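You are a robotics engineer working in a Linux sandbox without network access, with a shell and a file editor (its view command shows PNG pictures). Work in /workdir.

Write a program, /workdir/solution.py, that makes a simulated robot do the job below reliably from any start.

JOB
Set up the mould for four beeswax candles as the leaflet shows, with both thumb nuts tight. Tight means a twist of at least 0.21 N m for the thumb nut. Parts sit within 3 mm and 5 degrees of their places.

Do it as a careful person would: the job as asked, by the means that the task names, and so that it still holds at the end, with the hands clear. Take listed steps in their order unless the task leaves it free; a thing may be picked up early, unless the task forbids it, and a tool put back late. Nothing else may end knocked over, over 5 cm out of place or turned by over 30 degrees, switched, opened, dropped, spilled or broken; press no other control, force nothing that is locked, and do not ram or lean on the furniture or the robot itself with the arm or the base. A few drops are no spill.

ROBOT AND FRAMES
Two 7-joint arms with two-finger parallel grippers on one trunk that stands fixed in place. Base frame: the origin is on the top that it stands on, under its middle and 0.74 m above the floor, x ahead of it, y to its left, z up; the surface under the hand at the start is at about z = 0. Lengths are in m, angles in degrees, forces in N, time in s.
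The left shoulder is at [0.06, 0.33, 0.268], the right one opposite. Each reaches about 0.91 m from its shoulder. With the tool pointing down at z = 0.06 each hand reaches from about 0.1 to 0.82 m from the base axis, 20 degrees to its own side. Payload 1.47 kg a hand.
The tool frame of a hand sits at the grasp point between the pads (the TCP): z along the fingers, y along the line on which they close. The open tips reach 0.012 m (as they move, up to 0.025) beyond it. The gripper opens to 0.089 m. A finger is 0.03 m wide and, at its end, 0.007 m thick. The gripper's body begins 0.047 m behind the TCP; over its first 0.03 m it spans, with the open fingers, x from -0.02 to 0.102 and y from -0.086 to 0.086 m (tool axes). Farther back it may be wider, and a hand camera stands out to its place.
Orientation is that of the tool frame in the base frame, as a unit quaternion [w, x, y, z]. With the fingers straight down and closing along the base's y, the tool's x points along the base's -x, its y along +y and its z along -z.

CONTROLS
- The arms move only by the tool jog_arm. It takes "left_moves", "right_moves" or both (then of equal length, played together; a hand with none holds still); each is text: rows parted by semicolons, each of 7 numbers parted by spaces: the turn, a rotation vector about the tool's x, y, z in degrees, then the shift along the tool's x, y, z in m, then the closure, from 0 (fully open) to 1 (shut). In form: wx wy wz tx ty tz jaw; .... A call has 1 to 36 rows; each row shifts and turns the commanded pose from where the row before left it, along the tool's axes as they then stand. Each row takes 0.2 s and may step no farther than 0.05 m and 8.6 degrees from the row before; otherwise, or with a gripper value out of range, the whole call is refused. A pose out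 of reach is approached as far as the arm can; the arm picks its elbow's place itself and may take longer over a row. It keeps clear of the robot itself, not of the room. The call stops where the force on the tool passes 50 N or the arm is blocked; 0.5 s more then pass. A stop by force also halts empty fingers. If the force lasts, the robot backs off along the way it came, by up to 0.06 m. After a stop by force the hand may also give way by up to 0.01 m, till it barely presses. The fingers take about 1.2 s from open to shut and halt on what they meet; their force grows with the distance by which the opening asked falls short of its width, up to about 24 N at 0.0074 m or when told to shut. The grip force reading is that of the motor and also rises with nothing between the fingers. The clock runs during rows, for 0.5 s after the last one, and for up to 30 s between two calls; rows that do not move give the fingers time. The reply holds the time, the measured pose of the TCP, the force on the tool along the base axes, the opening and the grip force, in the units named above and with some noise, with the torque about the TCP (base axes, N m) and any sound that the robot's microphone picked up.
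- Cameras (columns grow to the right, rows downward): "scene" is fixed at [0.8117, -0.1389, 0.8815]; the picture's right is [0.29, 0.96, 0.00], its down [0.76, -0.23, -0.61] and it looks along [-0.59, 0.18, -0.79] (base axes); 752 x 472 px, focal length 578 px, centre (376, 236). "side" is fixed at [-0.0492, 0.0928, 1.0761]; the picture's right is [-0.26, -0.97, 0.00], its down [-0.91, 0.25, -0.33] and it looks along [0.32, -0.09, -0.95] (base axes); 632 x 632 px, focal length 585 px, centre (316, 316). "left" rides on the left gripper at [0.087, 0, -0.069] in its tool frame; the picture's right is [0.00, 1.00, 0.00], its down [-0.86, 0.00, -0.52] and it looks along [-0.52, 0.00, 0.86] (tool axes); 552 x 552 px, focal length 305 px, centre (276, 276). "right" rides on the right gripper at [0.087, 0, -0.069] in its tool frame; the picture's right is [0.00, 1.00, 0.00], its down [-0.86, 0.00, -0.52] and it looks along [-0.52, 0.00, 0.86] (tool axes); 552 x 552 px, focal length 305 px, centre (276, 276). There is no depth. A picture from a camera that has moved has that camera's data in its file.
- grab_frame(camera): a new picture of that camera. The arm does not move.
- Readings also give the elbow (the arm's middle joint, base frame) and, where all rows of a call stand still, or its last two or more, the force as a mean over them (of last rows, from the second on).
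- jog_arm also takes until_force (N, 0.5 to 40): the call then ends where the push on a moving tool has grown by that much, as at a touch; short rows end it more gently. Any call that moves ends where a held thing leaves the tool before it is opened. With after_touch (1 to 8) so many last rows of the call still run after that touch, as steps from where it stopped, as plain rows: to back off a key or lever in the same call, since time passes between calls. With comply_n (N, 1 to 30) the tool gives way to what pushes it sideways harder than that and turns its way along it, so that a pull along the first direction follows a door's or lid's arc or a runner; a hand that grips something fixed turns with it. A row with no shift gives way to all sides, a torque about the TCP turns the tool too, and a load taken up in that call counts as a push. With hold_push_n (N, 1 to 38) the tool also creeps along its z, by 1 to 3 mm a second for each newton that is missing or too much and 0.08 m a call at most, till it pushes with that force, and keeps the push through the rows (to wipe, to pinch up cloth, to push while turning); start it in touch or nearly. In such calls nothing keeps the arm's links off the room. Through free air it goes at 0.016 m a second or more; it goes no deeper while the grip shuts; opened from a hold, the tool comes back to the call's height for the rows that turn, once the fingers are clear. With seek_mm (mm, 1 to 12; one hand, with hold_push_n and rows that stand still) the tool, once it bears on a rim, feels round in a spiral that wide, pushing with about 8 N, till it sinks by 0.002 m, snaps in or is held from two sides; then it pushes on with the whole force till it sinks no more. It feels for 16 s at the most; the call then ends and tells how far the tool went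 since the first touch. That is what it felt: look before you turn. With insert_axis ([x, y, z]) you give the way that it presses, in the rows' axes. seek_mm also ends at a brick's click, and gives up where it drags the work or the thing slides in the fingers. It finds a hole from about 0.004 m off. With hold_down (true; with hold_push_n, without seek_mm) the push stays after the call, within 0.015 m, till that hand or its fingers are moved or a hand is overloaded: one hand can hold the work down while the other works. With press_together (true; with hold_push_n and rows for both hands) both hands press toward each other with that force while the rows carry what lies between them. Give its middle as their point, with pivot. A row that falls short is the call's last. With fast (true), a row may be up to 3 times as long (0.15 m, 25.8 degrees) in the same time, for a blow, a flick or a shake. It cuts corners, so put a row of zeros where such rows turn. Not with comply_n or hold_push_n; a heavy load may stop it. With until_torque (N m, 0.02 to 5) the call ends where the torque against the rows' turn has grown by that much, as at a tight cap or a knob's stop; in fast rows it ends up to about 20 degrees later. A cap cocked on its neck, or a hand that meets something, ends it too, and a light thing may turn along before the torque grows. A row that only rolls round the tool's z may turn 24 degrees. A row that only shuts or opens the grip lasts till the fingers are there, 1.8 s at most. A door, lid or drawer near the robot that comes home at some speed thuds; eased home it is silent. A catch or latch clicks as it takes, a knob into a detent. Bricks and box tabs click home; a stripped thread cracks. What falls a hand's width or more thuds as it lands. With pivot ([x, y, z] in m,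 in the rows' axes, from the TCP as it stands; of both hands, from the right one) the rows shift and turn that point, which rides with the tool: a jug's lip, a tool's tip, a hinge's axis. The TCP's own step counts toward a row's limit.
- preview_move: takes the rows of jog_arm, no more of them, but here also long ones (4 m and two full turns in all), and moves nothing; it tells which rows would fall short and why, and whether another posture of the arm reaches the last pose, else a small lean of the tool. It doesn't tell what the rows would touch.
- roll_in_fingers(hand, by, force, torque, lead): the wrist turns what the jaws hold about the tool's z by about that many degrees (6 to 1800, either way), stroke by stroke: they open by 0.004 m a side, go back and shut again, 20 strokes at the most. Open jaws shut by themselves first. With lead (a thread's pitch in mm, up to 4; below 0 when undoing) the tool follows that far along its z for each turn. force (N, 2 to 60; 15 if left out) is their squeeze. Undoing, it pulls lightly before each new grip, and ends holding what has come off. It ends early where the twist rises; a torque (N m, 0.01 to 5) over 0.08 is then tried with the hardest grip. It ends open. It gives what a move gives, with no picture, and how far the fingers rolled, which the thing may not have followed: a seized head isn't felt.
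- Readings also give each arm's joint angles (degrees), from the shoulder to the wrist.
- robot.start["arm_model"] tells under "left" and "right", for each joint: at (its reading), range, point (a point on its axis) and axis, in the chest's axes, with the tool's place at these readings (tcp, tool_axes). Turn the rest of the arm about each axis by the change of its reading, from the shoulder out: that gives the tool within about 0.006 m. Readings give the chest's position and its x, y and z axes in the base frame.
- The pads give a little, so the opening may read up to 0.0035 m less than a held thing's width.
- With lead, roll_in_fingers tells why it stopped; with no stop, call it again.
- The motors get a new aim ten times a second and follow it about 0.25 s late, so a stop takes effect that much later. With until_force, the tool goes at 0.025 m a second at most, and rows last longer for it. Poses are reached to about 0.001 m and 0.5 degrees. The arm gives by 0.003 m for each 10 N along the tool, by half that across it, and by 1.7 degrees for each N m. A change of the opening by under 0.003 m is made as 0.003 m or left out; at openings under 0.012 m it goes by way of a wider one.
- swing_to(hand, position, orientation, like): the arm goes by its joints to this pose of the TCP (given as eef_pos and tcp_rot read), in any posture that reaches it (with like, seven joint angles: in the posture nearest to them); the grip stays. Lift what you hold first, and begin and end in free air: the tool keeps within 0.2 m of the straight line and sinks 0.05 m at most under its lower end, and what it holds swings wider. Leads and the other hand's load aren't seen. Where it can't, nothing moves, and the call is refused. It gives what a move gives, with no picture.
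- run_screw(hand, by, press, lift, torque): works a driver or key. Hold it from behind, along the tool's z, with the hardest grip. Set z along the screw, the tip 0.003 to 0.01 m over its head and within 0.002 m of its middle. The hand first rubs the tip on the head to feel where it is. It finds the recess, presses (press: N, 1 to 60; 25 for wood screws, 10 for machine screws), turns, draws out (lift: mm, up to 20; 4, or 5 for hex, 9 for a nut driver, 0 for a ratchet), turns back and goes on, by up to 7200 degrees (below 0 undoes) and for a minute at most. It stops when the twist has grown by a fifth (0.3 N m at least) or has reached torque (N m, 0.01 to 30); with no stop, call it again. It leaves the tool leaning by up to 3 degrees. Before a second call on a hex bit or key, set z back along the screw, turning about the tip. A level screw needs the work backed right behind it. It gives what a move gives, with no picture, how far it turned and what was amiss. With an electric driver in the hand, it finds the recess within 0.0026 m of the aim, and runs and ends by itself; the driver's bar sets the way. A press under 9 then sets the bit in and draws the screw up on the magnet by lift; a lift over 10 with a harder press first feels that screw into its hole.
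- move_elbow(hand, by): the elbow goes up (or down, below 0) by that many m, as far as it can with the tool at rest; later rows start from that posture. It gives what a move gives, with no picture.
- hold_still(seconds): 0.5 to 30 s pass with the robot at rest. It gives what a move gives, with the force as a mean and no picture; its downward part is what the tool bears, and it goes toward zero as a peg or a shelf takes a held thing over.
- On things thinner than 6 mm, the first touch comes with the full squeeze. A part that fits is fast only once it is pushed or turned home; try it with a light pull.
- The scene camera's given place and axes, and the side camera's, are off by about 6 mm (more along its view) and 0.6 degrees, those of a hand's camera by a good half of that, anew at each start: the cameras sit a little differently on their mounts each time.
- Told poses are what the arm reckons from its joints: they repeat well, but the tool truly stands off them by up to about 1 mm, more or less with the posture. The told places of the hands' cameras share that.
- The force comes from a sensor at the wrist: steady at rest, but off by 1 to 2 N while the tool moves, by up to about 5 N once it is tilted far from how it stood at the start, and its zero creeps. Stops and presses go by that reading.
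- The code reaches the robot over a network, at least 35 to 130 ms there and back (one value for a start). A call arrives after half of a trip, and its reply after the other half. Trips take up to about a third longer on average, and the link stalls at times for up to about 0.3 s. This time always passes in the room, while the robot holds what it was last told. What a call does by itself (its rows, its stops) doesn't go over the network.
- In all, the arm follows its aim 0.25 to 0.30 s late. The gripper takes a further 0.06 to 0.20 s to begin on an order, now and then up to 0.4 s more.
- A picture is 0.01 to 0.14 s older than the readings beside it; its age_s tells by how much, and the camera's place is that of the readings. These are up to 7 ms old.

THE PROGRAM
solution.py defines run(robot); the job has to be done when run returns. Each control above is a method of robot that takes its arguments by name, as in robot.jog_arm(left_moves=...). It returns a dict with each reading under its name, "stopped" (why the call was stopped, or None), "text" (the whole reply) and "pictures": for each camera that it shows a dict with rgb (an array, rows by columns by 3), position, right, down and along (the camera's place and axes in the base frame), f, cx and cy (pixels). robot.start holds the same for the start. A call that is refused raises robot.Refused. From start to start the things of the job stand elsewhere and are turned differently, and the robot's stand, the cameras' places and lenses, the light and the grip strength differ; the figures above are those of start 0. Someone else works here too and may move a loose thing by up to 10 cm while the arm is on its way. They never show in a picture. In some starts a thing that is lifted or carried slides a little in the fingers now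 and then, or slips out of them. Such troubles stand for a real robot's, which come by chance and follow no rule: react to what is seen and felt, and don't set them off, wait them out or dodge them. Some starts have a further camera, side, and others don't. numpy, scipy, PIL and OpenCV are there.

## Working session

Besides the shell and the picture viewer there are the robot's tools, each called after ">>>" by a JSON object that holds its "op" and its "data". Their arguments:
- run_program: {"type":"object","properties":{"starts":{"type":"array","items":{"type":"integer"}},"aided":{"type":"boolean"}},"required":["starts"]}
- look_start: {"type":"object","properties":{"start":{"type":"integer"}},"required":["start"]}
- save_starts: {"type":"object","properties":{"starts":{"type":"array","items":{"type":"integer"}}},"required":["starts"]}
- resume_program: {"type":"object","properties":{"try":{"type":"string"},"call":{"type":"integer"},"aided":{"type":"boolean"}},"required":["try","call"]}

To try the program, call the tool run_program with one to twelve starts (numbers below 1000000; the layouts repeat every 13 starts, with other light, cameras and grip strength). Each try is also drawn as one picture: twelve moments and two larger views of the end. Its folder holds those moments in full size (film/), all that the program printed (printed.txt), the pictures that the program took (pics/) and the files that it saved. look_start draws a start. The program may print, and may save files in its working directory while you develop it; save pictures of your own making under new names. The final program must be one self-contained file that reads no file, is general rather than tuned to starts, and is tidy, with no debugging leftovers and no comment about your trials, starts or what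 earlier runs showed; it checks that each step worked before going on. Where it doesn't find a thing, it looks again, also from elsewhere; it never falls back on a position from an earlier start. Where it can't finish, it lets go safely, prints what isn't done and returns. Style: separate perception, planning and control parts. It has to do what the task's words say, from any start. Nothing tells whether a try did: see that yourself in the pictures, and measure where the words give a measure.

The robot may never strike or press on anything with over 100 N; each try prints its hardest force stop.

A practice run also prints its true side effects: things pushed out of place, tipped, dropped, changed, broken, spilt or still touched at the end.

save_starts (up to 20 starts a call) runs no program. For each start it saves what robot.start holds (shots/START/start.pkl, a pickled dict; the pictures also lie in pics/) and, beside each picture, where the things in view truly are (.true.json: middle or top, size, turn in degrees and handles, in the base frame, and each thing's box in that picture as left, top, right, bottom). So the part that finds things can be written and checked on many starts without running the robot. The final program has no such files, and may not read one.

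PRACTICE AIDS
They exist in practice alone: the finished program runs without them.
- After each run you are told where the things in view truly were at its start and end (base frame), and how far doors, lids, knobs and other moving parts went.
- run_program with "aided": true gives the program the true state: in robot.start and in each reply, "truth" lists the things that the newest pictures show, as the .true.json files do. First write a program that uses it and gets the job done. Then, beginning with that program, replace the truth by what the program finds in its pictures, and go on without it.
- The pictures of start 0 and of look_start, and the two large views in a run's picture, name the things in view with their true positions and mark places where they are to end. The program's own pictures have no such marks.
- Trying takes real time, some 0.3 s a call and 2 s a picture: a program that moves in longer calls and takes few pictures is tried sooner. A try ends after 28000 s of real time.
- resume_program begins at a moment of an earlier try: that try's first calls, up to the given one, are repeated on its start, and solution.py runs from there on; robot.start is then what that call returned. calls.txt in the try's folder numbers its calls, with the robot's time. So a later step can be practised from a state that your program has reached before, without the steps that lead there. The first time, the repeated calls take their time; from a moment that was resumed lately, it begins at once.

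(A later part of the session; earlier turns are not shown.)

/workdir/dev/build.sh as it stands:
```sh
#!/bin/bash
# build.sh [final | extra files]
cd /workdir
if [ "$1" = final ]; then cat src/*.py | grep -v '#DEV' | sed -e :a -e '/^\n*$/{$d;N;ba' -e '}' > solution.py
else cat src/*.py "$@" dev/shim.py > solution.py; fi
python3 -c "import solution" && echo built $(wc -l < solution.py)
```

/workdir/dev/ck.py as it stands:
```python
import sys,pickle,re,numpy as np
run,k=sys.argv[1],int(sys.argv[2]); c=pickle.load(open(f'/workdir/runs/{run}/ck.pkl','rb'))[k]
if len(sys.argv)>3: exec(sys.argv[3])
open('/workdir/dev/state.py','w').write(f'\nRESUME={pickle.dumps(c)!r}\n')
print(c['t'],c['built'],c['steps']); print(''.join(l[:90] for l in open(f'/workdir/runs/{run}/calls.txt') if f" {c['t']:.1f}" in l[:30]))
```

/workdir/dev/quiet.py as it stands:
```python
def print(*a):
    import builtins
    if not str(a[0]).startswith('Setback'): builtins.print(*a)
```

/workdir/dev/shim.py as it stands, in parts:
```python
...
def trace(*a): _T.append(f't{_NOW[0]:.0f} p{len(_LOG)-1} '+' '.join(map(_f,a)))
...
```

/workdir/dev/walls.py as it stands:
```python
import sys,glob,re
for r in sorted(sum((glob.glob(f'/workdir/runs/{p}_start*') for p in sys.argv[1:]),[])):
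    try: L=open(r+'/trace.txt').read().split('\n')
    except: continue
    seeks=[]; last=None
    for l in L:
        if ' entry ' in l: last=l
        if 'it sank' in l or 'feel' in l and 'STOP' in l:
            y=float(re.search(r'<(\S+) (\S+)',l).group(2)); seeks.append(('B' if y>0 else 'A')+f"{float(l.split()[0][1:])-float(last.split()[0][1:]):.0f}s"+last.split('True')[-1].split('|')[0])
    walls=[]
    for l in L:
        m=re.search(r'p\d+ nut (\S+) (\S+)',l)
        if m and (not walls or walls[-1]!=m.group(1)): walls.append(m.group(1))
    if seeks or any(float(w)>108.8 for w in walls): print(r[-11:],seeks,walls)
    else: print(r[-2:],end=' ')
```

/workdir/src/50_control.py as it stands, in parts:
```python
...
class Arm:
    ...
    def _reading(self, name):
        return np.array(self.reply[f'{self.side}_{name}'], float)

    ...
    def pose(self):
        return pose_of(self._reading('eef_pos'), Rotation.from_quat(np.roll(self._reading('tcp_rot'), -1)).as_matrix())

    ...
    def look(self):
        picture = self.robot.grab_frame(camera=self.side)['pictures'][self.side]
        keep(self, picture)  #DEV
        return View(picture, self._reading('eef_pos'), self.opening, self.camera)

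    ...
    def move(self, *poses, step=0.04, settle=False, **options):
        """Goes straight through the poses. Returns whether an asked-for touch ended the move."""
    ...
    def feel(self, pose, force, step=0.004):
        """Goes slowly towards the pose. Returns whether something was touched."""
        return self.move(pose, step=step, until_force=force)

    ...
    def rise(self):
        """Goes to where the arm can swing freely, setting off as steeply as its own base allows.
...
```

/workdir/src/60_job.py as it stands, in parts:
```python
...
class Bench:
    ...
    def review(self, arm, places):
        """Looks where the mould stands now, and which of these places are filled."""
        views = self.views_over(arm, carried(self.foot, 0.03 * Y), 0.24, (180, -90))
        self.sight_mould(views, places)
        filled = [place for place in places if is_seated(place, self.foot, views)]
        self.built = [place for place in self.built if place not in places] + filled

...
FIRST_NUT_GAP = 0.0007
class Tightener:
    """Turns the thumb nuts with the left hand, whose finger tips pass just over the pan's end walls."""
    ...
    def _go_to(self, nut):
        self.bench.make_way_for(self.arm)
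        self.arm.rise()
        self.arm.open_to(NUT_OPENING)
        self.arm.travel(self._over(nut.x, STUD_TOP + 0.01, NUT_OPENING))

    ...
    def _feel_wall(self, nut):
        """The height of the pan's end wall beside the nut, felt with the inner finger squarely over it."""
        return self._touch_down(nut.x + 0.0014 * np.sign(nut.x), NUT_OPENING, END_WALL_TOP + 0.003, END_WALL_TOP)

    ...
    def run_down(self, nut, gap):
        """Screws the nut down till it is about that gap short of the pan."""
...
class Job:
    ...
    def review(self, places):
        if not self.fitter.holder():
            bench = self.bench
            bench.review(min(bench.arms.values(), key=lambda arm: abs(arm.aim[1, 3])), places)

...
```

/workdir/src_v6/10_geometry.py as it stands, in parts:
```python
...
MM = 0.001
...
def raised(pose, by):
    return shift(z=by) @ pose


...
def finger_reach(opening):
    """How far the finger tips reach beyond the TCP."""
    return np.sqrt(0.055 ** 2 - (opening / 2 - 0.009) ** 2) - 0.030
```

>>> {"op": "run_program", "data": {"starts": [88,89,90,91,92,93,94,95,96,97]}}

```text
start 88: the program ran to its end; ended at 833 s after 636 calls; force stops 0; side effects: none; picture: runs/058_start88/film.png
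truly, at the start (base frame, m): mould foot middle [0.229, 0.02, 0.063], turned -92.0 degrees; mould tube middle [0.208, -0.18, 0.048], turned -90.0 degrees; wick pin middle [0.358, -0.156, 0.065], turned -90.0 degrees; mould tube middle [0.208, -0.28, 0.048], turned -90.0 degrees; wick pin middle [0.358, -0.206, 0.065], turned -90.0 degrees; mould tube middle [0.288, -0.18, 0.048], turned -90.0 degrees; wick pin middle [0.357, -0.255, 0.065], turned -90.0 degrees; mould tube middle [0.288, -0.28, 0.048], turned -90.0 degrees; wick pin middle [0.357, -0.306, 0.065], turned -90.0 degrees; pouring pan middle [0.342, 0.337, 0.025], turned -86.0 degrees; wick bar middle [0.27, 0.332, 0.021], turned -86.0 degrees; thumb nut middle [0.206, 0.377, 0.015], turned -86.0 degrees; thumb nut middle [0.214, 0.277, 0.015], turned -86.0 degrees; mould leaflet middle [0.601, 0.128, 0.133], turned -89.0 degrees; mould tube board middle [0.273, -0.23, 0.027], turned -90.0 degrees; mould pan board middle [0.282, 0.333, 0.008], turned -86.0 degrees
truly, at the end (base frame, m): mould foot middle [0.229, 0.02, 0.063], turned -92.0 degrees; mould tube middle [0.229, -0.003, 0.056], turned 132.0 degrees; wick pin middle [0.227, -0.052, 0.085], turned -93.0 degrees; mould tube middle [0.228, -0.052, 0.056], turned 159.0 degrees; wick pin middle [0.229, -0.004, 0.085], turned -92.0 degrees; mould tube middle [0.232, 0.093, 0.056], turned 142.0 degrees; wick pin middle [0.23, 0.044, 0.085], turned -92.0 degrees; mould tube middle [0.231, 0.044, 0.056], turned 164.0 degrees; wick pin middle [0.232, 0.091, 0.085], turned -92.0 degrees; pouring pan middle [0.23, 0.021, 0.104], turned -92.0 degrees; wick bar middle [0.229, 0.02, 0.119], turned -92.0 degrees; thumb nut middle [0.225, -0.094,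 0.107], turned -153.0 degrees; thumb nut middle [0.233, 0.134, 0.107], turned -77.0 degrees; yellow t-shirt middle [0.287, -0.485, 0.033], its own corners (two of the hem, then the upper outer ends) [[0.29, -0.551, 0.002], [0.292, -0.495, 0.001], [0.385, -0.457, 0.001], [0.209, -0.543, 0.006]], the middle of its top edge [0.293, -0.403, 0.002], 20% lying open; mould pan board middle [0.282, 0.333, 0.008], turned -86.0 degrees; mould tube board middle [0.273, -0.23, 0.027], turned -90.0 degrees
The mould is set up.
end t 832.5

start 89: the program ran to its end; ended at 905 s after 663 calls; force stops 0; side effects: none; picture: runs/058_start89/film.png
truly, at the start (base frame, m): mould foot middle [0.218, 0.033, 0.063], turned -90.0 degrees; mould tube middle [0.211, -0.187, 0.048], turned -86.0 degrees; wick pin middle [0.358, -0.151, 0.065], turned -86.0 degrees; mould tube middle [0.219, -0.287, 0.048], turned -86.0 degrees; wick pin middle [0.362, -0.201, 0.065], turned -86.0 degrees; mould tube middle [0.291, -0.181, 0.048], turned -86.0 degrees; wick pin middle [0.365, -0.25, 0.065], turned -86.0 degrees; mould tube middle [0.298, -0.281, 0.048], turned -86.0 degrees; wick pin middle [0.37, -0.301, 0.065], turned -86.0 degrees; pouring pan middle [0.333, 0.32, 0.025], turned -90.0 degrees; wick bar middle [0.261, 0.32, 0.021], turned -90.0 degrees; thumb nut middle [0.201, 0.37, 0.015], turned -90.0 degrees; thumb nut middle [0.201, 0.27, 0.015], turned -90.0 degrees; mould tube board middle [0.279, -0.232, 0.027], turned -86.0 degrees; mould leaflet middle [0.591, 0.008, 0.133], turned -90.0 degrees; mould pan board middle [0.273, 0.32, 0.008], turned -90.0 degrees
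truly, at the end (base frame, m): mould foot middle [0.218, 0.033, 0.063], turned -90.0 degrees; mould tube middle [0.217, 0.01, 0.056], turned 141.0 degrees; wick pin middle [0.216, -0.04, 0.085], turned -82.0 degrees; mould tube middle [0.218, -0.039, 0.056], turned 170.0 degrees; wick pin middle [0.216, 0.008, 0.085], turned -83.0 degrees; mould tube middle [0.217, 0.106, 0.056], turned 152.0 degrees; wick pin middle [0.216, 0.056, 0.085], turned -82.0 degrees; mould tube middle [0.217, 0.057, 0.056], turned 173.0 degrees; wick pin middle [0.217, 0.105, 0.085], turned -83.0 degrees; pouring pan middle [0.217, 0.032, 0.104], turned -90.0 degrees; wick bar middle [0.217, 0.033, 0.119], turned -90.0 degrees; thumb nut middle [0.217, -0.081, 0.107], turned 175.0 degrees; thumb nut middle [0.218, 0.147, 0.107], turned -72.0 degrees; yellow t-shirt middle [0.287, -0.485, 0.033], its own corners (two of the hem, then the upper outer ends) [[0.29, -0.551, 0.002], [0.292, -0.495, 0.001], [0.385, -0.457, 0.001], [0.209, -0.542, 0.006]], the middle of its top edge [0.293, -0.403, 0.002], 20% lying open; mould pan board middle [0.273, 0.32, 0.008], turned -90.0 degrees; mould tube board middle [0.279, -0.232, 0.027], turned -86.0 degrees
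The mould is set up.
end t 905.2

start 90: the program ran to its end; ended at 986 s after 703 calls; force stops 0; side effects: none; picture: runs/058_start90/film.png
truly, at the start (base frame, m): mould foot middle [0.215, 0.019, 0.063], turned -86.0 degrees; mould tube middle [0.208, -0.18, 0.048], turned -90.0 degrees; wick pin middle [0.358, -0.156, 0.065], turned -90.0 degrees; mould tube middle [0.208, -0.28, 0.048], turned -90.0 degrees; wick pin middle [0.358, -0.206, 0.065], turned -90.0 degrees; mould tube middle [0.288, -0.18, 0.048], turned -90.0 degrees; wick pin middle [0.357, -0.255, 0.065], turned -90.0 degrees; mould tube middle [0.288, -0.28, 0.048], turned -90.0 degrees; wick pin middle [0.357, -0.306, 0.065], turned -90.0 degrees; pouring pan middle [0.341, 0.332, 0.025], turned -85.0 degrees; wick bar middle [0.27, 0.325, 0.021], turned -85.0 degrees; thumb nut middle [0.205, 0.37, 0.015], turned -85.0 degrees; thumb nut middle [0.214, 0.27, 0.015], turned -85.0 degrees; mould leaflet middle [0.576, 0.018, 0.133], turned -82.0 degrees; mould pan board middle [0.282, 0.326, 0.008], turned -85.0 degrees; mould tube board middle [0.273, -0.23, 0.027], turned -90.0 degrees
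truly, at the end (base frame, m): mould foot middle [0.214, 0.02, 0.063], turned -85.0 degrees; mould tube middle [0.216, -0.005, 0.056], turned 139.0 degrees; wick pin middle [0.219, -0.052, 0.085], turned -94.0 degrees; mould tube middle [0.219, -0.053, 0.056], turned 166.0 degrees; wick pin middle [0.216, -0.005, 0.085], turned -86.0 degrees; mould tube middle [0.208, 0.092, 0.056], turned 145.0 degrees; wick pin middle [0.211, 0.043, 0.085], turned -86.0 degrees; mould tube middle [0.212, 0.043, 0.056], turned 168.0 degrees; wick pin middle [0.207, 0.092, 0.085], turned 169.0 degrees; pouring pan middle [0.214, 0.02, 0.104], turned -85.0 degrees; wick bar middle [0.213, 0.019, 0.119], turned -85.0 degrees; thumb nut middle [0.223, -0.094, 0.107], turned -173.0 degrees; thumb nut middle [0.205, 0.133, 0.107], turned -71.0 degrees; yellow t-shirt middle [0.287, -0.485, 0.033], its own corners (two of the hem, then the upper outer ends) [[0.29, -0.551, 0.002], [0.292, -0.495, 0.001], [0.385, -0.457, 0.001], [0.209, -0.543, 0.006]], the middle of its top edge [0.293, -0.403, 0.002], 20% lying open; mould pan board middle [0.282, 0.326, 0.008], turned -85.0 degrees; mould tube board middle [0.273, -0.231, 0.027], turned -90.0 degrees
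The mould is set up.
end t 986.1

start 91: the program ran to its end; ended at 959 s after 681 calls; force stops 0; side effects: none; picture: runs/058_start91/film.png
truly, at the start (base frame, m): mould foot middle [0.219, 0.024, 0.063], turned -92.0 degrees; mould tube middle [0.214, -0.189, 0.048], turned -94.0 degrees; wick pin middle [0.365, -0.177, 0.065], turned -94.0 degrees; mould tube middle [0.207, -0.289, 0.048], turned -94.0 degrees; wick pin middle [0.362, -0.226, 0.065], turned -94.0 degrees; mould tube middle [0.294, -0.195, 0.048], turned -94.0 degrees; wick pin middle [0.357, -0.276, 0.065], turned -94.0 degrees; mould tube middle [0.287, -0.295, 0.048], turned -94.0 degrees; wick pin middle [0.354, -0.326, 0.065], turned -94.0 degrees; pouring pan middle [0.343, 0.335, 0.025], turned -82.0 degrees; wick bar middle [0.272, 0.324, 0.021], turned -82.0 degrees; thumb nut middle [0.205, 0.365, 0.015], turned -82.0 degrees; thumb nut middle [0.22, 0.266, 0.015], turned -82.0 degrees; mould leaflet middle [0.579, 0.02, 0.133], turned -83.0 degrees; mould pan board middle [0.284, 0.326, 0.008], turned -82.0 degrees; mould tube board middle [0.275, -0.244, 0.027], turned -94.0 degrees
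truly, at the end (base frame, m): mould foot middle [0.219, 0.024, 0.063], turned -92.0 degrees; mould tube middle [0.218, 0.0, 0.056], turned 132.0 degrees; wick pin middle [0.215, -0.046, 0.085], turned -104.0 degrees; mould tube middle [0.217, -0.048, 0.056], turned 159.0 degrees; wick pin middle [0.218, 0.001, 0.085], turned -107.0 degrees; mould tube middle [0.221, 0.097, 0.056], turned 140.0 degrees; wick pin middle [0.219, 0.049, 0.085], turned -105.0 degrees; mould tube middle [0.22, 0.049, 0.056], turned 177.0 degrees; wick pin middle [0.222, 0.097, 0.085], turned -107.0 degrees; pouring pan middle [0.219, 0.025, 0.104], turned -92.0 degrees; wick bar middle [0.219, 0.025, 0.119], turned -92.0 degrees; thumb nut middle [0.215, -0.09, 0.107], turned -129.0 degrees; thumb nut middle [0.223, 0.138, 0.107], turned -77.0 degrees; yellow t-shirt middle [0.287, -0.485, 0.033], its own corners (two of the hem, then the upper outer ends) [[0.29, -0.551, 0.002], [0.292, -0.495, 0.001], [0.385, -0.457, 0.001], [0.209, -0.543, 0.006]], the middle of its top edge [0.293, -0.403, 0.002], 20% lying open; mould pan board middle [0.284, 0.326, 0.008], turned -82.0 degrees; mould tube board middle [0.276, -0.245, 0.027], turned -94.0 degrees
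The mould is set up.
end t 959.4

start 92: the program ran to its end; ended at 1095 s after 710 calls; force stops 0; side effects: none; picture: runs/058_start92/film.png
truly, at the start (base frame, m): mould foot middle [0.228, 0.031, 0.063], turned -93.0 degrees; mould tube middle [0.21, -0.184, 0.048], turned -95.0 degrees; wick pin middle [0.361, -0.172, 0.065], turned -95.0 degrees; mould tube middle [0.202, -0.284, 0.048], turned -95.0 degrees; wick pin middle [0.357, -0.222, 0.065], turned -95.0 degrees; mould tube middle [0.289, -0.191, 0.048], turned -95.0 degrees; wick pin middle [0.352, -0.271, 0.065], turned -95.0 degrees; mould tube middle [0.281, -0.29, 0.048], turned -95.0 degrees; wick pin middle [0.349, -0.321, 0.065], turned -95.0 degrees; pouring pan middle [0.338, 0.341, 0.025], turned -83.0 degrees; wick bar middle [0.267, 0.331, 0.021], turned -83.0 degrees; thumb nut middle [0.201, 0.373, 0.015], turned -83.0 degrees; thumb nut middle [0.214, 0.274, 0.015], turned -83.0 degrees; mould leaflet middle [0.579, 0.012, 0.133], turned -82.0 degrees; mould pan board middle [0.279, 0.333, 0.008], turned -83.0 degrees; mould tube board middle [0.27, -0.239, 0.027], turned -95.0 degrees
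truly, at the end (base frame, m): mould foot middle [0.227, 0.031, 0.063], turned -93.0 degrees; mould tube middle [0.226, 0.008, 0.056], turned 128.0 degrees; wick pin middle [0.224, -0.04, 0.085], turned -104.0 degrees; mould tube middle [0.224, -0.041, 0.056], turned 155.0 degrees; wick pin middle [0.227, 0.008, 0.085], turned -103.0 degrees; mould tube middle [0.229, 0.057, 0.057], turned 95.0 degrees; wick pin middle [0.23, 0.056, 0.086], turned -108.0 degrees; mould tube middle [0.231, 0.104, 0.056], turned 162.0 degrees; wick pin middle [0.232, 0.103, 0.086], turned -101.0 degrees; pouring pan middle [0.227, 0.03, 0.105], turned -93.0 degrees; wick bar middle [0.228, 0.031, 0.12], turned -93.0 degrees; thumb nut middle [0.221, -0.083, 0.107], turned 141.0 degrees; thumb nut middle [0.233, 0.145, 0.109], turned 106.0 degrees; yellow t-shirt middle [0.287, -0.485, 0.033], its own corners (two of the hem, then the upper outer ends) [[0.29, -0.551, 0.002], [0.292, -0.495, 0.001], [0.385, -0.457, 0.001], [0.209, -0.543, 0.006]], the middle of its top edge [0.293, -0.403, 0.002], 20% lying open; mould pan board middle [0.279, 0.333, 0.008], turned -83.0 degrees; mould tube board middle [0.27, -0.24, 0.027], turned -95.0 degrees
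The mould is set up.
end t 1095.2

start 93: the program ran to its end; ended at 865 s after 678 calls; force stops 0; side effects: none; picture: runs/058_start93/film.png
truly, at the start (base frame, m): mould foot middle [0.224, 0.02, 0.063], turned -93.0 degrees; mould tube middle [0.208, -0.18, 0.048], turned -90.0 degrees; wick pin middle [0.358, -0.156, 0.065], turned -90.0 degrees; mould tube middle [0.208, -0.28, 0.048], turned -90.0 degrees; wick pin middle [0.358, -0.206, 0.065], turned -90.0 degrees; mould tube middle [0.288, -0.18, 0.048], turned -90.0 degrees; wick pin middle [0.357, -0.255, 0.065], turned -90.0 degrees; mould tube middle [0.288, -0.28, 0.048], turned -90.0 degrees; wick pin middle [0.357, -0.306, 0.065], turned -90.0 degrees; pouring pan middle [0.349, 0.337, 0.025], turned -85.0 degrees; wick bar middle [0.277, 0.33, 0.021], turned -85.0 degrees; thumb nut middle [0.213, 0.375, 0.015], turned -85.0 degrees; thumb nut middle [0.222, 0.275, 0.015], turned -85.0 degrees; mould tube board middle [0.273, -0.23, 0.027], turned -90.0 degrees; mould leaflet middle [0.568, 0.127, 0.133], turned -80.0 degrees; mould pan board middle [0.289, 0.332, 0.008], turned -85.0 degrees
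truly, at the end (base frame, m): mould foot middle [0.224, 0.02, 0.063], turned -93.0 degrees; mould tube middle [0.223, -0.004, 0.056], turned 132.0 degrees; wick pin middle [0.22, -0.052, 0.085], turned -92.0 degrees; mould tube middle [0.221, -0.052, 0.056], turned 158.0 degrees; wick pin middle [0.223, -0.004, 0.085], turned -94.0 degrees; mould tube middle [0.227, 0.092, 0.056], turned 144.0 degrees; wick pin middle [0.224, 0.044, 0.085], turned -107.0 degrees; mould tube middle [0.226, 0.044, 0.056], turned 164.0 degrees; wick pin middle [0.227, 0.092, 0.085], turned -112.0 degrees; pouring pan middle [0.224, 0.02, 0.104], turned -93.0 degrees; wick bar middle [0.224, 0.02, 0.119], turned -93.0 degrees; thumb nut middle [0.218, -0.094, 0.107], turned -130.0 degrees; thumb nut middle [0.23, 0.134, 0.107], turned -85.0 degrees; yellow t-shirt middle [0.287, -0.485, 0.033], its own corners (two of the hem, then the upper outer ends) [[0.29, -0.551, 0.002], [0.292, -0.495, 0.001], [0.385, -0.457, 0.001], [0.209, -0.543, 0.006]], the middle of its top edge [0.293, -0.403, 0.002], 20% lying open; mould pan board middle [0.289, 0.332, 0.008], turned -85.0 degrees; mould tube board middle [0.272, -0.231, 0.027], turned -90.0 degrees
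The mould is set up.
end t 864.7

start 94: the program ran to its end; ended at 889 s after 693 calls; force stops 0; side effects: none; picture: runs/058_start94/film.png
truly, at the start (base frame, m): mould foot middle [0.215, 0.025, 0.063], turned -100.0 degrees; mould tube middle [0.22, -0.18, 0.048], turned -91.0 degrees; wick pin middle [0.37, -0.157, 0.065], turned -91.0 degrees; mould tube middle [0.219, -0.28, 0.048], turned -91.0 degrees; wick pin middle [0.37, -0.207, 0.065], turned -91.0 degrees; mould tube middle [0.3, -0.181, 0.048], turned -91.0 degrees; wick pin middle [0.369, -0.257, 0.065], turned -91.0 degrees; mould tube middle [0.299, -0.281, 0.048], turned -91.0 degrees; wick pin middle [0.369, -0.307, 0.065], turned -91.0 degrees; pouring pan middle [0.336, 0.32, 0.025], turned -92.0 degrees; wick bar middle [0.264, 0.322, 0.021], turned -92.0 degrees; thumb nut middle [0.206, 0.374, 0.015], turned -92.0 degrees; thumb nut middle [0.203, 0.274, 0.015], turned -92.0 degrees; mould tube board middle [0.285, -0.231, 0.027], turned -91.0 degrees; mould leaflet middle [0.566, 0.06, 0.133], turned -87.0 degrees; mould pan board middle [0.276, 0.322, 0.008], turned -92.0 degrees
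truly, at the end (base frame, m): mould foot middle [0.215, 0.026, 0.063], turned -99.0 degrees; mould tube middle [0.211, 0.002, 0.056], turned 126.0 degrees; wick pin middle [0.202, -0.045, 0.085], turned -101.0 degrees; mould tube middle [0.203, -0.045, 0.056], turned 153.0 degrees; wick pin middle [0.21, 0.003, 0.085], turned -101.0 degrees; mould tube middle [0.227, 0.097, 0.056], turned 138.0 degrees; wick pin middle [0.218, 0.049, 0.085], turned -100.0 degrees; mould tube middle [0.219, 0.049, 0.056], turned 157.0 degrees; wick pin middle [0.226, 0.097, 0.085], turned -101.0 degrees; pouring pan middle [0.215, 0.026, 0.104], turned -99.0 degrees; wick bar middle [0.214, 0.026, 0.119], turned -100.0 degrees; thumb nut middle [0.196, -0.087, 0.107], turned -155.0 degrees; thumb nut middle [0.234, 0.138, 0.107], turned -88.0 degrees; yellow t-shirt middle [0.287, -0.485, 0.033], its own corners (two of the hem, then the upper outer ends) [[0.29, -0.551, 0.002], [0.292, -0.495, 0.001], [0.385, -0.457, 0.001], [0.209, -0.543, 0.006]], the middle of its top edge [0.293, -0.403, 0.002], 20% lying open; mould pan board middle [0.276, 0.322, 0.008], turned -92.0 degrees; mould tube board middle [0.284, -0.231, 0.027], turned -91.0 degrees
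The mould is set up.
end t 888.6

start 95: the program ran to its end; ended at 1061 s after 742 calls; force stops 0; side effects: none; picture: runs/058_start95/film.png
truly, at the start (base frame, m): mould foot middle [0.202, 0.024, 0.063], turned -90.0 degrees; mould tube middle [0.207, -0.189, 0.048], turned -86.0 degrees; wick pin middle [0.354, -0.153, 0.065], turned -86.0 degrees; mould tube middle [0.214, -0.288, 0.048], turned -86.0 degrees; wick pin middle [0.358, -0.203, 0.065], turned -86.0 degrees; mould tube middle [0.286, -0.183, 0.048], turned -86.0 degrees; wick pin middle [0.361, -0.252, 0.065], turned -86.0 degrees; mould tube middle [0.294, -0.282, 0.048], turned -86.0 degrees; wick pin middle [0.365, -0.303, 0.065], turned -86.0 degrees; pouring pan middle [0.333, 0.32, 0.025], turned -90.0 degrees; wick bar middle [0.261, 0.32, 0.021], turned -90.0 degrees; thumb nut middle [0.201, 0.37, 0.015], turned -90.0 degrees; thumb nut middle [0.201, 0.27, 0.015], turned -90.0 degrees; mould tube board middle [0.275, -0.234, 0.027], turned -86.0 degrees; mould leaflet middle [0.582, 0.123, 0.133], turned -84.0 degrees; mould pan board middle [0.273, 0.32, 0.008], turned -90.0 degrees
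truly, at the end (base frame, m): mould foot middle [0.202, 0.024, 0.063], turned -90.0 degrees; mould tube middle [0.202, 0.0, 0.056], turned 139.0 degrees; wick pin middle [0.2, -0.049, 0.085], turned -83.0 degrees; mould tube middle [0.202, -0.048, 0.056], turned 165.0 degrees; wick pin middle [0.201, -0.001, 0.085], turned -82.0 degrees; mould tube middle [0.202, 0.097, 0.056], turned 151.0 degrees; wick pin middle [0.201, 0.048, 0.085], turned 168.0 degrees; mould tube middle [0.202, 0.048, 0.056], turned 172.0 degrees; wick pin middle [0.202, 0.095, 0.085], turned -82.0 degrees; pouring pan middle [0.202, 0.023, 0.104], turned -90.0 degrees; wick bar middle [0.201, 0.023, 0.119], turned -90.0 degrees; thumb nut middle [0.201, -0.09, 0.107], turned -170.0 degrees; thumb nut middle [0.203, 0.138, 0.107], turned -76.0 degrees; yellow t-shirt middle [0.287, -0.485, 0.033], its own corners (two of the hem, then the upper outer ends) [[0.29, -0.551, 0.002], [0.292, -0.495, 0.001], [0.385, -0.457, 0.001], [0.209, -0.543, 0.006]], the middle of its top edge [0.293, -0.403, 0.002], 20% lying open; mould pan board middle [0.273, 0.32, 0.008], turned -90.0 degrees; mould tube board middle [0.275, -0.234, 0.027], turned -86.0 degrees
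The mould is set up.
end t 1061.2

start 96: the program ran to its end; ended at 831 s after 650 calls; force stops 0; side effects: none; picture: runs/058_start96/film.png
truly, at the start (base frame, m): mould foot middle [0.204, 0.029, 0.063], turned -91.0 degrees; mould tube middle [0.208, -0.18, 0.048], turned -90.0 degrees; wick pin middle [0.358, -0.156, 0.065], turned -90.0 degrees; mould tube middle [0.208, -0.28, 0.048], turned -90.0 degrees; wick pin middle [0.358, -0.206, 0.065], turned -90.0 degrees; mould tube middle [0.288, -0.18, 0.048], turned -90.0 degrees; wick pin middle [0.357, -0.255, 0.065], turned -90.0 degrees; mould tube middle [0.288, -0.28, 0.048], turned -90.0 degrees; wick pin middle [0.357, -0.306, 0.065], turned -90.0 degrees; pouring pan middle [0.328, 0.326, 0.025], turned -91.0 degrees; wick bar middle [0.256, 0.327, 0.021], turned -91.0 degrees; thumb nut middle [0.197, 0.377, 0.015], turned -91.0 degrees; thumb nut middle [0.196, 0.277, 0.015], turned -91.0 degrees; mould leaflet middle [0.589, 0.036, 0.133], turned -92.0 degrees; mould tube board middle [0.273, -0.23, 0.027], turned -90.0 degrees; mould pan board middle [0.268, 0.326, 0.008], turned -91.0 degrees
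truly, at the end (base frame, m): mould foot middle [0.204, 0.029, 0.063], turned -92.0 degrees; mould tube middle [0.203, 0.006, 0.056], turned 133.0 degrees; wick pin middle [0.201, -0.044, 0.085], turned -93.0 degrees; mould tube middle [0.202, -0.042, 0.056], turned 159.0 degrees; wick pin middle [0.203, 0.004, 0.085], turned -93.0 degrees; mould tube middle [0.206, 0.102, 0.056], turned 145.0 degrees; wick pin middle [0.205, 0.052, 0.085], turned -93.0 degrees; mould tube middle [0.205, 0.054, 0.056], turned 165.0 degrees; wick pin middle [0.207, 0.1, 0.085], turned -90.0 degrees; pouring pan middle [0.204, 0.03, 0.104], turned -92.0 degrees; wick bar middle [0.204, 0.029, 0.119], turned -92.0 degrees; thumb nut middle [0.201, -0.084, 0.107], turned -155.0 degrees; thumb nut middle [0.207, 0.143, 0.107], turned -77.0 degrees; yellow t-shirt middle [0.287, -0.485, 0.033], its own corners (two of the hem, then the upper outer ends) [[0.29, -0.551, 0.002], [0.292, -0.495, 0.001], [0.385, -0.457, 0.001], [0.209, -0.543, 0.006]], the middle of its top edge [0.293, -0.403, 0.002], 20% lying open; mould pan board middle [0.268, 0.326, 0.008], turned -91.0 degrees; mould tube board middle [0.273, -0.231, 0.027], turned -90.0 degrees
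The mould is set up.
end t 830.8

start 97: the program ran to its end; ended at 991 s after 678 calls; force stops 0; side effects: none; picture: runs/058_start97/film.png
truly, at the start (base frame, m): mould foot middle [0.208, 0.029, 0.063], turned -98.0 degrees; mould tube middle [0.218, -0.183, 0.048], turned -93.0 degrees; wick pin middle [0.369, -0.167, 0.065], turned -93.0 degrees; mould tube middle [0.212, -0.282, 0.048], turned -93.0 degrees; wick pin middle [0.366, -0.217, 0.065], turned -93.0 degrees; mould tube middle [0.298, -0.187, 0.048], turned -93.0 degrees; wick pin middle [0.363, -0.266, 0.065], turned -93.0 degrees; mould tube middle [0.292, -0.287, 0.048], turned -93.0 degrees; wick pin middle [0.36, -0.317, 0.065], turned -93.0 degrees; pouring pan middle [0.333, 0.32, 0.025], turned -90.0 degrees; wick bar middle [0.261, 0.32, 0.021], turned -90.0 degrees; thumb nut middle [0.201, 0.37, 0.015], turned -90.0 degrees; thumb nut middle [0.201, 0.27, 0.015], turned -90.0 degrees; mould leaflet middle [0.558, 0.004, 0.133], turned -99.0 degrees; mould tube board middle [0.28, -0.236, 0.027], turned -93.0 degrees; mould pan board middle [0.273, 0.32, 0.008], turned -90.0 degrees
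truly, at the end (base frame, m): mould foot middle [0.208, 0.029, 0.063], turned -98.0 degrees; mould tube middle [0.204, 0.005, 0.056], turned 126.0 degrees; wick pin middle [0.197, -0.043, 0.085], turned -108.0 degrees; mould tube middle [0.198, -0.042, 0.056], turned 151.0 degrees; wick pin middle [0.203, 0.006, 0.085], turned -113.0 degrees; mould tube middle [0.217, 0.1, 0.056], turned 138.0 degrees; wick pin middle [0.21, 0.053, 0.085], turned -112.0 degrees; mould tube middle [0.212, 0.052, 0.056], turned 27.0 degrees; wick pin middle [0.216, 0.1, 0.085], turned -104.0 degrees; pouring pan middle [0.208, 0.029, 0.104], turned -98.0 degrees; wick bar middle [0.207, 0.029, 0.119], turned -98.0 degrees; thumb nut middle [0.193, -0.084, 0.107], turned -149.0 degrees; thumb nut middle [0.223, 0.142, 0.107], turned -92.0 degrees; yellow t-shirt middle [0.287, -0.485, 0.033], its own corners (two of the hem, then the upper outer ends) [[0.29, -0.551, 0.002], [0.292, -0.495, 0.001], [0.385, -0.457, 0.001], [0.209, -0.543, 0.006]], the middle of its top edge [0.293, -0.403, 0.002], 20% lying open; mould pan board middle [0.273, 0.32, 0.008], turned -90.0 degrees; mould tube board middle [0.279, -0.237, 0.027], turned -93.0 degrees
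The mould is set up.
end t 990.5
```

```bash
cd /workdir; for r in runs/058_start*; do echo $r $(grep -c SETBACK $r/trace.txt) $(grep -c "STOP" $r/trace.txt); done; python3 dev/walls.py 058; echo; sed -n '1,200p' runs/058_start92/trace.txt | awk '/CK 2 /{f=1} f' | grep -v "collar\|DETOUR\| see " | cut -c1-170 | head -90
```

```text
runs/058_start88 0 1
runs/058_start89 1 1
runs/058_start90 1 1
runs/058_start91 1 2
runs/058_start92 1 2
runs/058_start93 0 0
runs/058_start94 1 0
runs/058_start95 2 2
runs/058_start96 0 1
runs/058_start97 1 3
058_start88 ['A5s <-0.3 -0.2 0.5'] ['108.6', '108.4']
058_start89 ['B6s <0.5 -0.0 1.2'] ['107.9', '108.5']
90 058_start91 ['B5s <-0.8 0.0 0.9'] ['108.3', '109']
058_start92 ['B8s <-0.8 -0.1 -2.8'] ['108.4', '109.9']
93 94 058_start95 ['B8s <-0.5 0.1 -3.6'] ['108.3']
058_start96 ['A4s <-0.2 -0.1 1.0'] ['108.2', '108.5']
058_start97 ['B7s <-0.0 0.3 0.3', 'A5s <-0.1 0.2 1.2'] ['108.2', '108']

t199 p30 CK 2 1
t213 p33 search tube [ 0.32 -0.08] tube:lyi[ 517 -144   34]t90e0.68h0.7 tube:lyi[424 118  40]t91e0.47h0.8
t246 p36 closer tube [ 0.52 -0.14  0.03] tube:lyi[ 517 -140   28]t92e0.51h0.7
t271 p39 closer tube [0.42 0.12 0.04] tube:lyi[432 135  20]t90e1.25h1.0 tube:lyi[361 115  71]t56e0.48h0.9
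t271 p39 plan tube:lyi[432 135  20]t90e1.25h1.0 [left 0.04 0.006 0.05 0 25 0 True]
t289 p41 took tube left <419.8 151.8 29.2|70.1 140.6 -15.3> 38.4 27.9
t289 p41 way out [0.   0.   0.01]
t303 p41 set down True <-0.1 -0.6 0.1|-0.1 0.2 -0.1> <363.0 31.8 60.5|84.4 -89.0 53.9>
t320 p44 closer tube [0.36 0.02 0.04] tube:upr[361  22  41]t0e1.08h0.5 tube:upr[310  89  58]t43e0.55h0.8
t320 p44 plan tube:upr[361  22  41]t0e1.08h0.5 [left 0.04 0.046 0 134 0 0 False]
t339 p46 took tube left <360.7 22.4 70.1|-165.9 69.6 0.2> 40 27.6
t339 p46 way out [0.   0.   0.01]
t348 p47 hold <0.1 -0.2 -0.3|-0.0 0.1 0.0> 1.27
t348 p47 mould <-1.3 0.6 0.0|0.0 0.0 -0.3> 0.91
t352 p48 hold <-0.3 -0.1 0.1|0.0 0.1 0.0> 0.9
t354 p48 miss [ 0.5 -1.2  0.5] [ 0.  -0.2 -0.4]
t354 p48 lined up <0.9 0.6 12.5|0.0 0.2 -0.4>
t355 p48 entry False <0.4 -0.2 -5.9|-0.0 -0.4 0.2>
t356 p48 down True 0.5 [-0.5 -0.7  0.5]
t359 p49 seated tube <-0.1 -0.1 0.8|0.0 0.0 0.5> 1.03 1
t359 p49 CK 3 2
t359 p49 plan tube:uprR[ 208 -184   48]t0e0.92h1.0 [right 0.04 0.046 0 224 0 0 False]
t374 p51 took tube right <209.6 -184.8 78.4|166.5 68.1 -0.4> 39.2 26.8
t379 p52 hold <0.3 0.3 -0.0|-0.1 -0.6 -0.0> 1.23
t379 p52 mould <1.3 -0.4 0.0|0.0 0.0 0.0> 0.87
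t382 p53 hold <-0.1 -0.0 0.0|-0.1 0.1 -0.0> 1.23
t384 p53 lined up <-0.1 0.3 12.3|-0.1 0.0 -0.1>
t386 p53 entry False <-0.2 0.3 -6.2|-0.1 0.0 -0.1>
t388 p53 down True -0.2 [-0.3 -0.2  0.7]
t390 p54 seated tube <0.4 0.0 -0.1|0.0 0.0 0.6> 1.24 1
t390 p54 CK 4 3
t390 p54 plan tube:uprR[ 201 -284   48]t0e0.96h1.0 [right 0.04 0.058 0 198 0 0 False]
t404 p56 took tube right <201.7 -284.2 89.6|177.8 28.2 -0.4> 39.7 27.9
t410 p57 hold <0.5 0.3 -0.2|-0.1 -0.7 0.0> 1.22
t410 p57 mould <-0.0 0.1 0.0|0.0 0.0 -0.1> 0.88
t413 p58 hold <-0.3 -0.1 0.1|-0.1 0.2 0.0> 1.16
t415 p58 lined up <0.2 0.0 12.1|0.1 -0.0 -0.0>
t417 p58 entry False <0.2 0.5 -5.8|0.1 0.1 0.1>
t418 p58 down True 0 [-0.2  0.   0.8]
t421 p59 seated tube <0.7 0.3 0.2|0.0 0.0 -0.7> 1.18 1
t421 p59 CK 5 4
t421 p59 plan  pan:uprR[339 341  24]t0e1.00h0.9 [left 0.054 -0.005 0 180 0 0 False]
t435 p61 took pouring pan left <338.3 340.5 33.1|118.6 135.3 0.0> 54.1 27.2
t440 p62 hold <-0.7 0.2 -0.1|-0.1 -0.1 -0.1> 0.91
t440 p62 mould <-1.1 0.9 0.0|0.0 0.0 0.4> 1.03
t443 p63 hold <-0.1 -0.0 -0.3|0.3 0.2 -0.1> 0.89
t443 p63 mould <0.4 -0.5 0.0|0.0 0.0 -0.2> 1.18
t445 p63 lined up <-0.8 -0.5 32.9|-0.1 0.2 -0.1>
t447 p63 entry True <-0.7 -0.4 -5.6|-0.1 -0.1 -0.1>
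t449 p63 down True -0.2 [-1.1 -1.1 -2.2]
t452 p64 seated pouring pan <-0.0 -0.1 -1.1|0.0 0.0 0.0> 0.98 0.7
t452 p64 CK 6 5
t452 p64 plan  nut:uprR[215 274  15]t0e1.00h0.9 [left 0.027 0.0015 0 160 5 0 False]
t466 p66 took thumb nut left <216.5 273.3 35.5|-176.2 31.0 7.7> 25.9 27.3
t470 p67 hold <0.1 -0.3 1.0|0.0 -0.6 -0.0> 1.22
t470 p67 mould <-1.3 0.0 0.0|0.0 0.0 0.3> 0.85
t472 p68 hold <0.1 -0.0 -0.0|-0.0 -0.3 -0.0> 1.23
t472 p68 mould <0.4 -0.5 0.0|0.0 0.0 -0.1> 0.87
t474 p68 lined up <-0.0 0.2 21.1|-0.2 -0.2 -0.3>
t476 p68 entry True <-0.8 -0.1 -2.8|-0.2 -0.2 -0.3>
t484 p68 STOP left <236.5 144.5 134.7|179.7 -4.9 -7.0> stopped in row 3 (left hand): it sank and bears again, or is held from two sides; the commanded pose is now the mea
t485 p68 down True 0.5 [-0.3 -0.6  0.3]
t488 p69 seated thumb nut <0.5 1.0 1.1|0.0 0.0 -0.4> 0.86 0.8
t488 p69 CK 7 6
t488 p69 plan  nut:uprR[202 373  15]t0e1.04h0.9 [left 0.027 0.0015 0 197 8 0 False]
t498 p71 took thumb nut left <204.0 374.4 35.5|176.5 26.3 -12.5> 27.5 28.2
t504 p72 hold <-0.2 -0.3 0.8|0.0 -0.9 -0.0> 1.29
t504 p72 mould <-0.2 0.7 0.0|0.0 0.0 -0.4> 0.87
t506 p73 hold <-0.0 -0.0 0.1|0.0 -0.3 -0.0> 1.32
t506 p73 mould <-0.4 -0.7 0.0|0.0 0.0 0.1> 0.9
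t508 p73 lined up <0.7 0.9 20.5|0.0 -0.3 -0.2>
t510 p73 entry False <0.2 0.4 -6.3|0.1 -0.2 -0.2>
t512 p73 down True 0.3 [-0.2 -0.6  0. ]
t514 p74 seated thumb nut <1.1 0.8 1.1|0.0 0.0 0.4> 0.85 0.67
t514 p74 CK 8 7
t521 p76 mould <0.4 0.5 0.0|0.0 0.0 0.2> 0.86
t538 p76 nut 108.4 121.8 1620
t631 p76 nut 108.4 116.2 239
t654 p76 nut 108.4 115.4 10
t672 p76 nut 109.9 122 1620
t763 p76 nut 109.9 116.2 15
t763 p76 CK 9 7
t791 p76 tighten 108.8 False 165 -0.007 0 4 4 4 3 4 4 5 5 3 -1 5
t820 p76 tighten 108.9 False 167.5 -0.007 0 6 -0 6 5 5 9 10 7 7 12 14 15 12 15 15
t859 p76 tighten 108.5 True 101.5 -0.007 0 9 6 -2 -5 11 16 18 17 19 20 21 20 18 16 19 13 18 21 22 22 22 21 24 24 24 27 27 27 29
t884 p76 tighten 110.1 True 25.5 0.013 0 25 23 23 7
t909 p76 tighten 107.6 True 17.5 0 0 -8 11 20 31 32
t930 p76 tighten 110.1 True 7 0.01 0 24 39
t933 p76 CK 10 7
t933 p76 plan  bar:uprR[268 332  21]t0e1.11h1.0 [left 0.018 -0.005 0 180 0 0 False]
```

```bash
cd /workdir && python3 dev/ck.py 058_start92 8 && cat > dev/f.py <<'EOF'
def truth(robot,tag):
    r=robot.grab_frame(camera='scene'); out=[]
    for t in sorted(r.get('truth',[]),key=lambda t:(t['name'],t['centre'][1]) if 'centre' in t else ('',0)):
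        if any(k in str(t.get('name')) for k in('tube','pan','nut','foot')) and 'board' not in str(t.get('name')):
            out.append(f"{t['name'][-4:]}{[round(1000*v) for v in t['centre']]}t{t['tilt']}top{round(t['foot_top_z'][1]*1000)}".replace(' ',''))
    trace('TRUTH',tag,*out)
def experiment(j,robot):
    b=j.bench; t=j.tightener; a=t.arm
    truth(robot,'start')
    b.review(a,[])
    ret=Tightener._return_to; td=Tightener._touch_down
    def r2(self,s): ret(self,s); truth(robot,'stroke')
    def t2(self,*k):
        h=td(self,*k); truth(robot,f'touch {h/MM:.1f}'); return h
    Tightener._return_to=r2; Tightener._touch_down=t2
    t.run_down(j.nuts[1],FIRST_NUT_GAP)
    t._go_to(j.nuts[0]); t._feel_wall(j.nuts[0])
    a.rise()
EOF
dev/build.sh dev/quiet.py dev/state.py dev/f.py
```

```text
514.3 [0, 1, 2, 3, 4, 5, 6] 4
271 514.3 s jog_arm

built 2035
```

>>> {"op": "resume_program", "data": {"try": "058_start92", "call": 271, "aided": true}}

```text
start 92: the program ran to its end; ended at 667 s after 123 calls; force stops 0; side effects: none; picture: runs/059_start92/film.png
truly, at the start (base frame, m): mould foot middle [0.228, 0.031, 0.063], turned -93.0 degrees; mould tube middle [0.21, -0.184, 0.048], turned -95.0 degrees; wick pin middle [0.361, -0.172, 0.065], turned -95.0 degrees; mould tube middle [0.202, -0.284, 0.048], turned -95.0 degrees; wick pin middle [0.357, -0.222, 0.065], turned -95.0 degrees; mould tube middle [0.289, -0.191, 0.048], turned -95.0 degrees; wick pin middle [0.352, -0.271, 0.065], turned -95.0 degrees; mould tube middle [0.281, -0.29, 0.048], turned -95.0 degrees; wick pin middle [0.349, -0.321, 0.065], turned -95.0 degrees; pouring pan middle [0.338, 0.341, 0.025], turned -83.0 degrees; wick bar middle [0.267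, 0.331, 0.021], turned -83.0 degrees; thumb nut middle [0.201, 0.373, 0.015], turned -83.0 degrees; thumb nut middle [0.214, 0.274, 0.015], turned -83.0 degrees; mould leaflet middle [0.579, 0.012, 0.133], turned -82.0 degrees; mould pan board middle [0.279, 0.333, 0.008], turned -83.0 degrees; mould tube board middle [0.27, -0.239, 0.027], turned -95.0 degrees
truly, at the end (base frame, m): mould foot middle [0.227, 0.031, 0.063], turned -93.0 degrees; mould tube middle [0.226, 0.008, 0.056], turned 128.0 degrees; wick pin middle [0.361, -0.172, 0.065], turned -95.0 degrees; mould tube middle [0.224, -0.04, 0.056], turned 155.0 degrees; wick pin middle [0.357, -0.222, 0.065], turned -95.0 degrees; mould tube middle [0.229, 0.054, 0.056], turned 79.0 degrees; wick pin middle [0.352, -0.271, 0.065], turned -95.0 degrees; mould tube middle [0.231, 0.104, 0.056], turned 163.0 degrees; wick pin middle [0.349, -0.321, 0.065], turned -95.0 degrees; pouring pan middle [0.228, 0.031, 0.105], turned -93.0 degrees; wick bar middle [0.267, 0.331, 0.021], turned -83.0 degrees; thumb nut middle [0.221, -0.083, 0.108], turned 156.0 degrees; thumb nut middle [0.233, 0.145, 0.115], turned -71.0 degrees; mould pan board middle [0.279, 0.333, 0.008], turned -83.0 degrees; yellow t-shirt middle [0.287, -0.485, 0.033], its own corners (two of the hem, then the upper outer ends) [[0.29, -0.551, 0.002], [0.292, -0.495, 0.001], [0.385, -0.457, 0.001], [0.209, -0.543, 0.006]], the middle of its top edge [0.293, -0.403, 0.002], 20% lying open; mould tube board middle [0.27, -0.239, 0.027], turned -95.0 degrees
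end t 666.5
```

```bash
cd /workdir && cut -c1-260 runs/059_start92/trace.txt | sed 's/ nut\[[^ ]*//g'
```

```text
t0 p-1 TRUTH start foot[227,31,63]t0top126 tube[224,-41,56]t0top96 tube[226,8,56]t0top96 tube[229,56,56]t0top96 tube[231,104,56]t0top96 pan[227,32,105]t0top113
t521 p1 mould <0.7 0.2 0.0|0.0 0.0 0.3> 0.87
t533 p1 TRUTH touch 108.4 foot[227,31,63]t0top126 tube[224,-41,56]t0top96 tube[226,8,56]t0top96 tube[229,56,56]t0top96 tube[231,104,56]t0top96 pan[227,32,105]t0top113
t538 p1 TRUTH touch 121.8 foot[227,31,63]t0top126 tube[224,-41,56]t0top96 tube[226,8,56]t0top96 tube[229,56,56]t0top96 tube[231,104,56]t0top96 pan[227,32,105]t0top113
t538 p1 nut 108.4 121.8 1620
t549 p1 TRUTH stroke foot[227,31,63]t0top126 tube[224,-41,56]t0top96 tube[226,8,56]t0top96 tube[229,56,56]t0top96 tube[231,104,56]t0top96 pan[227,32,105]t0top113
t558 p1 TRUTH stroke foot[227,31,63]t0top126 tube[224,-41,56]t0top96 tube[226,8,56]t0top96 tube[229,56,56]t0top96 tube[231,104,56]t0top96 pan[227,32,105]t0top113
t567 p1 TRUTH stroke foot[227,31,63]t0top126 tube[224,-41,56]t0top96 tube[226,8,56]t0top96 tube[229,56,56]t0top96 tube[231,104,56]t0top96 pan[227,32,105]t0top113
t577 p1 TRUTH stroke foot[227,31,63]t0top126 tube[224,-41,56]t0top96 tube[226,8,56]t0top96 tube[229,56,56]t0top96 tube[231,104,56]t0top96 pan[227,32,105]t0top113
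t586 p1 TRUTH stroke foot[227,31,63]t0top126 tube[224,-41,56]t0top96 tube[226,8,56]t0top96 tube[229,56,56]t0top96 tube[231,104,56]t0top96 pan[227,32,105]t0top113
t595 p1 TRUTH stroke foot[227,31,63]t0top126 tube[224,-41,56]t0top96 tube[226,8,56]t0top96 tube[229,56,56]t0top96 tube[231,104,56]t0top96 pan[227,32,105]t0top113
t604 p1 TRUTH stroke foot[227,31,63]t0top126 tube[224,-41,56]t0top96 tube[226,8,56]t0top96 tube[229,56,56]t0top96 tube[231,104,56]t0top96 pan[227,32,105]t0top113
t613 p1 TRUTH stroke foot[227,31,63]t0top126 tube[224,-40,56]t0top96 tube[226,8,56]t0top96 tube[229,56,56]t0top96 tube[231,104,56]t0top96 pan[227,32,105]t0top113
t623 p1 TRUTH stroke foot[227,31,63]t0top126 tube[224,-40,56]t0top96 tube[226,8,56]t0top96 tube[229,56,56]t0top96 tube[231,104,56]t0top96 pan[227,32,105]t0top113
t630 p1 TRUTH touch 116.3 foot[227,31,63]t0top126 tube[224,-40,56]t0top96 tube[226,8,56]t0top96 tube[229,56,56]t0top96 tube[231,104,56]t0top96 pan[227,32,105]t0top113
t630 p1 nut 108.4 116.3 268
t639 p1 TRUTH stroke foot[227,31,63]t0top126 tube[224,-40,56]t0top96 tube[226,8,56]t0top96 tube[229,56,56]t0top96 tube[231,104,56]t0top96 pan[227,32,105]t0top113
t647 p1 TRUTH stroke foot[227,31,63]t0top126 tube[224,-40,56]t0top96 tube[226,8,56]t0top96 tube[229,56,56]t0top96 tube[231,104,56]t0top96 pan[227,32,105]t0top113
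t653 p1 TRUTH touch 115.5 foot[227,31,63]t0top126 tube[224,-40,56]t0top96 tube[226,8,56]t0top96 tube[229,56,56]t0top96 tube[231,104,56]t0top96 pan[227,32,105]t0top113
t653 p1 nut 108.4 115.5 38
t665 p1 TRUTH touch 108.4 foot[227,31,63]t0top126 tube[224,-40,56]t0top96 tube[226,8,56]t0top96 tube[229,54,56]t0top96 tube[231,104,56]t0top96 pan[228,31,105]t0top113
```

```bash
cd /workdir && tail -14 runs/059_start92/calls.txt | tr '\n' ';'; echo; sed -n 360,385p runs/058_start92/calls.txt | tr '\n' ';'
```

```text
381 651.9 s jog_arm;382 652.8 s jog_arm;383 653.0 s grab_frame;384 654.1 s jog_arm;385 655.4 s jog_arm;386 658.1 s swing_to;387 659.4 s jog_arm;388 660.2 s jog_arm;389 661.1 s jog_arm;390 662.4 s jog_arm;391 664.1 s jog_arm;392 665.2 s jog_arm;393 665.3 s grab_frame;394 666.5 s jog_arm;
360 644.4 s jog_arm;361 645.9 s jog_arm;362 646.8 s jog_arm;363 648.7 s jog_arm;364 649.5 s jog_arm;365 650.8 s jog_arm;366 651.9 s jog_arm;367 653.4 s jog_arm;368 654.2 s jog_arm;369 655.3 s jog_arm;370 656.6 s jog_arm;371 659.4 s swing_to;372 660.6 s jog_arm;373 661.5 s jog_arm;374 662.4 s jog_arm;375 663.7 s jog_arm;376 665.3 s jog_arm;377 666.5 s jog_arm;378 667.3 s jog_arm;379 668.6 s jog_arm;380 669.5 s jog_arm;381 671.0 s jog_arm;382 671.9 s jog_arm;383 673.2 s jog_arm;384 674.3 s jog_arm;385 675.8 s jog_arm;
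```

```bash
cd /workdir && cat > dev/f.py <<'EOF'
def truth(robot,tag):
    r=robot.grab_frame(camera='scene'); out=[]
    for t in sorted(r.get('truth',[]),key=lambda t:(t['name'],t['centre'][1]) if 'centre' in t else ('',0)):
        if any(k in str(t.get('name')) for k in('tube','pan','foot')) and 'board' not in str(t.get('name')):
            out.append(f"{t['name'][-4:-2]}{[round(1000*v) for v in t['centre']]}y{t['yaw']:.0f}t{t['tilt']}^{round(t['foot_top_z'][1]*1000)}".replace(' ',''))
    trace('TRUTH',tag,*out)
def experiment(j,robot):
    b=j.bench; t=j.tightener; a=t.arm
    a.aim=a.pose; a.jaw=1-0.034/0.089
    def rd(tag): trace(tag,a.pose,round(a.opening/MM,1),a._reading('contact_force'),a._reading('ft_torque'))
    top=a.aim
    rd('start'); truth(robot,'start'); a.look()
    for step in (0.002,0.002,0.002,0.001,0.001,0.001):
        hit=a.feel(raised(top,-0.009),2,step); rd(f'touch {step} {hit} {(a.pose[2,3]-finger_reach(a.opening))/MM:.1f}'); truth(robot,'down')
        a.move(raised(top,0.005),step=0.01); a.move(top); truth(robot,'up')
    a.look(); a.rise()
EOF
dev/build.sh dev/quiet.py dev/state.py dev/f.py
```

```text
built 2033
```

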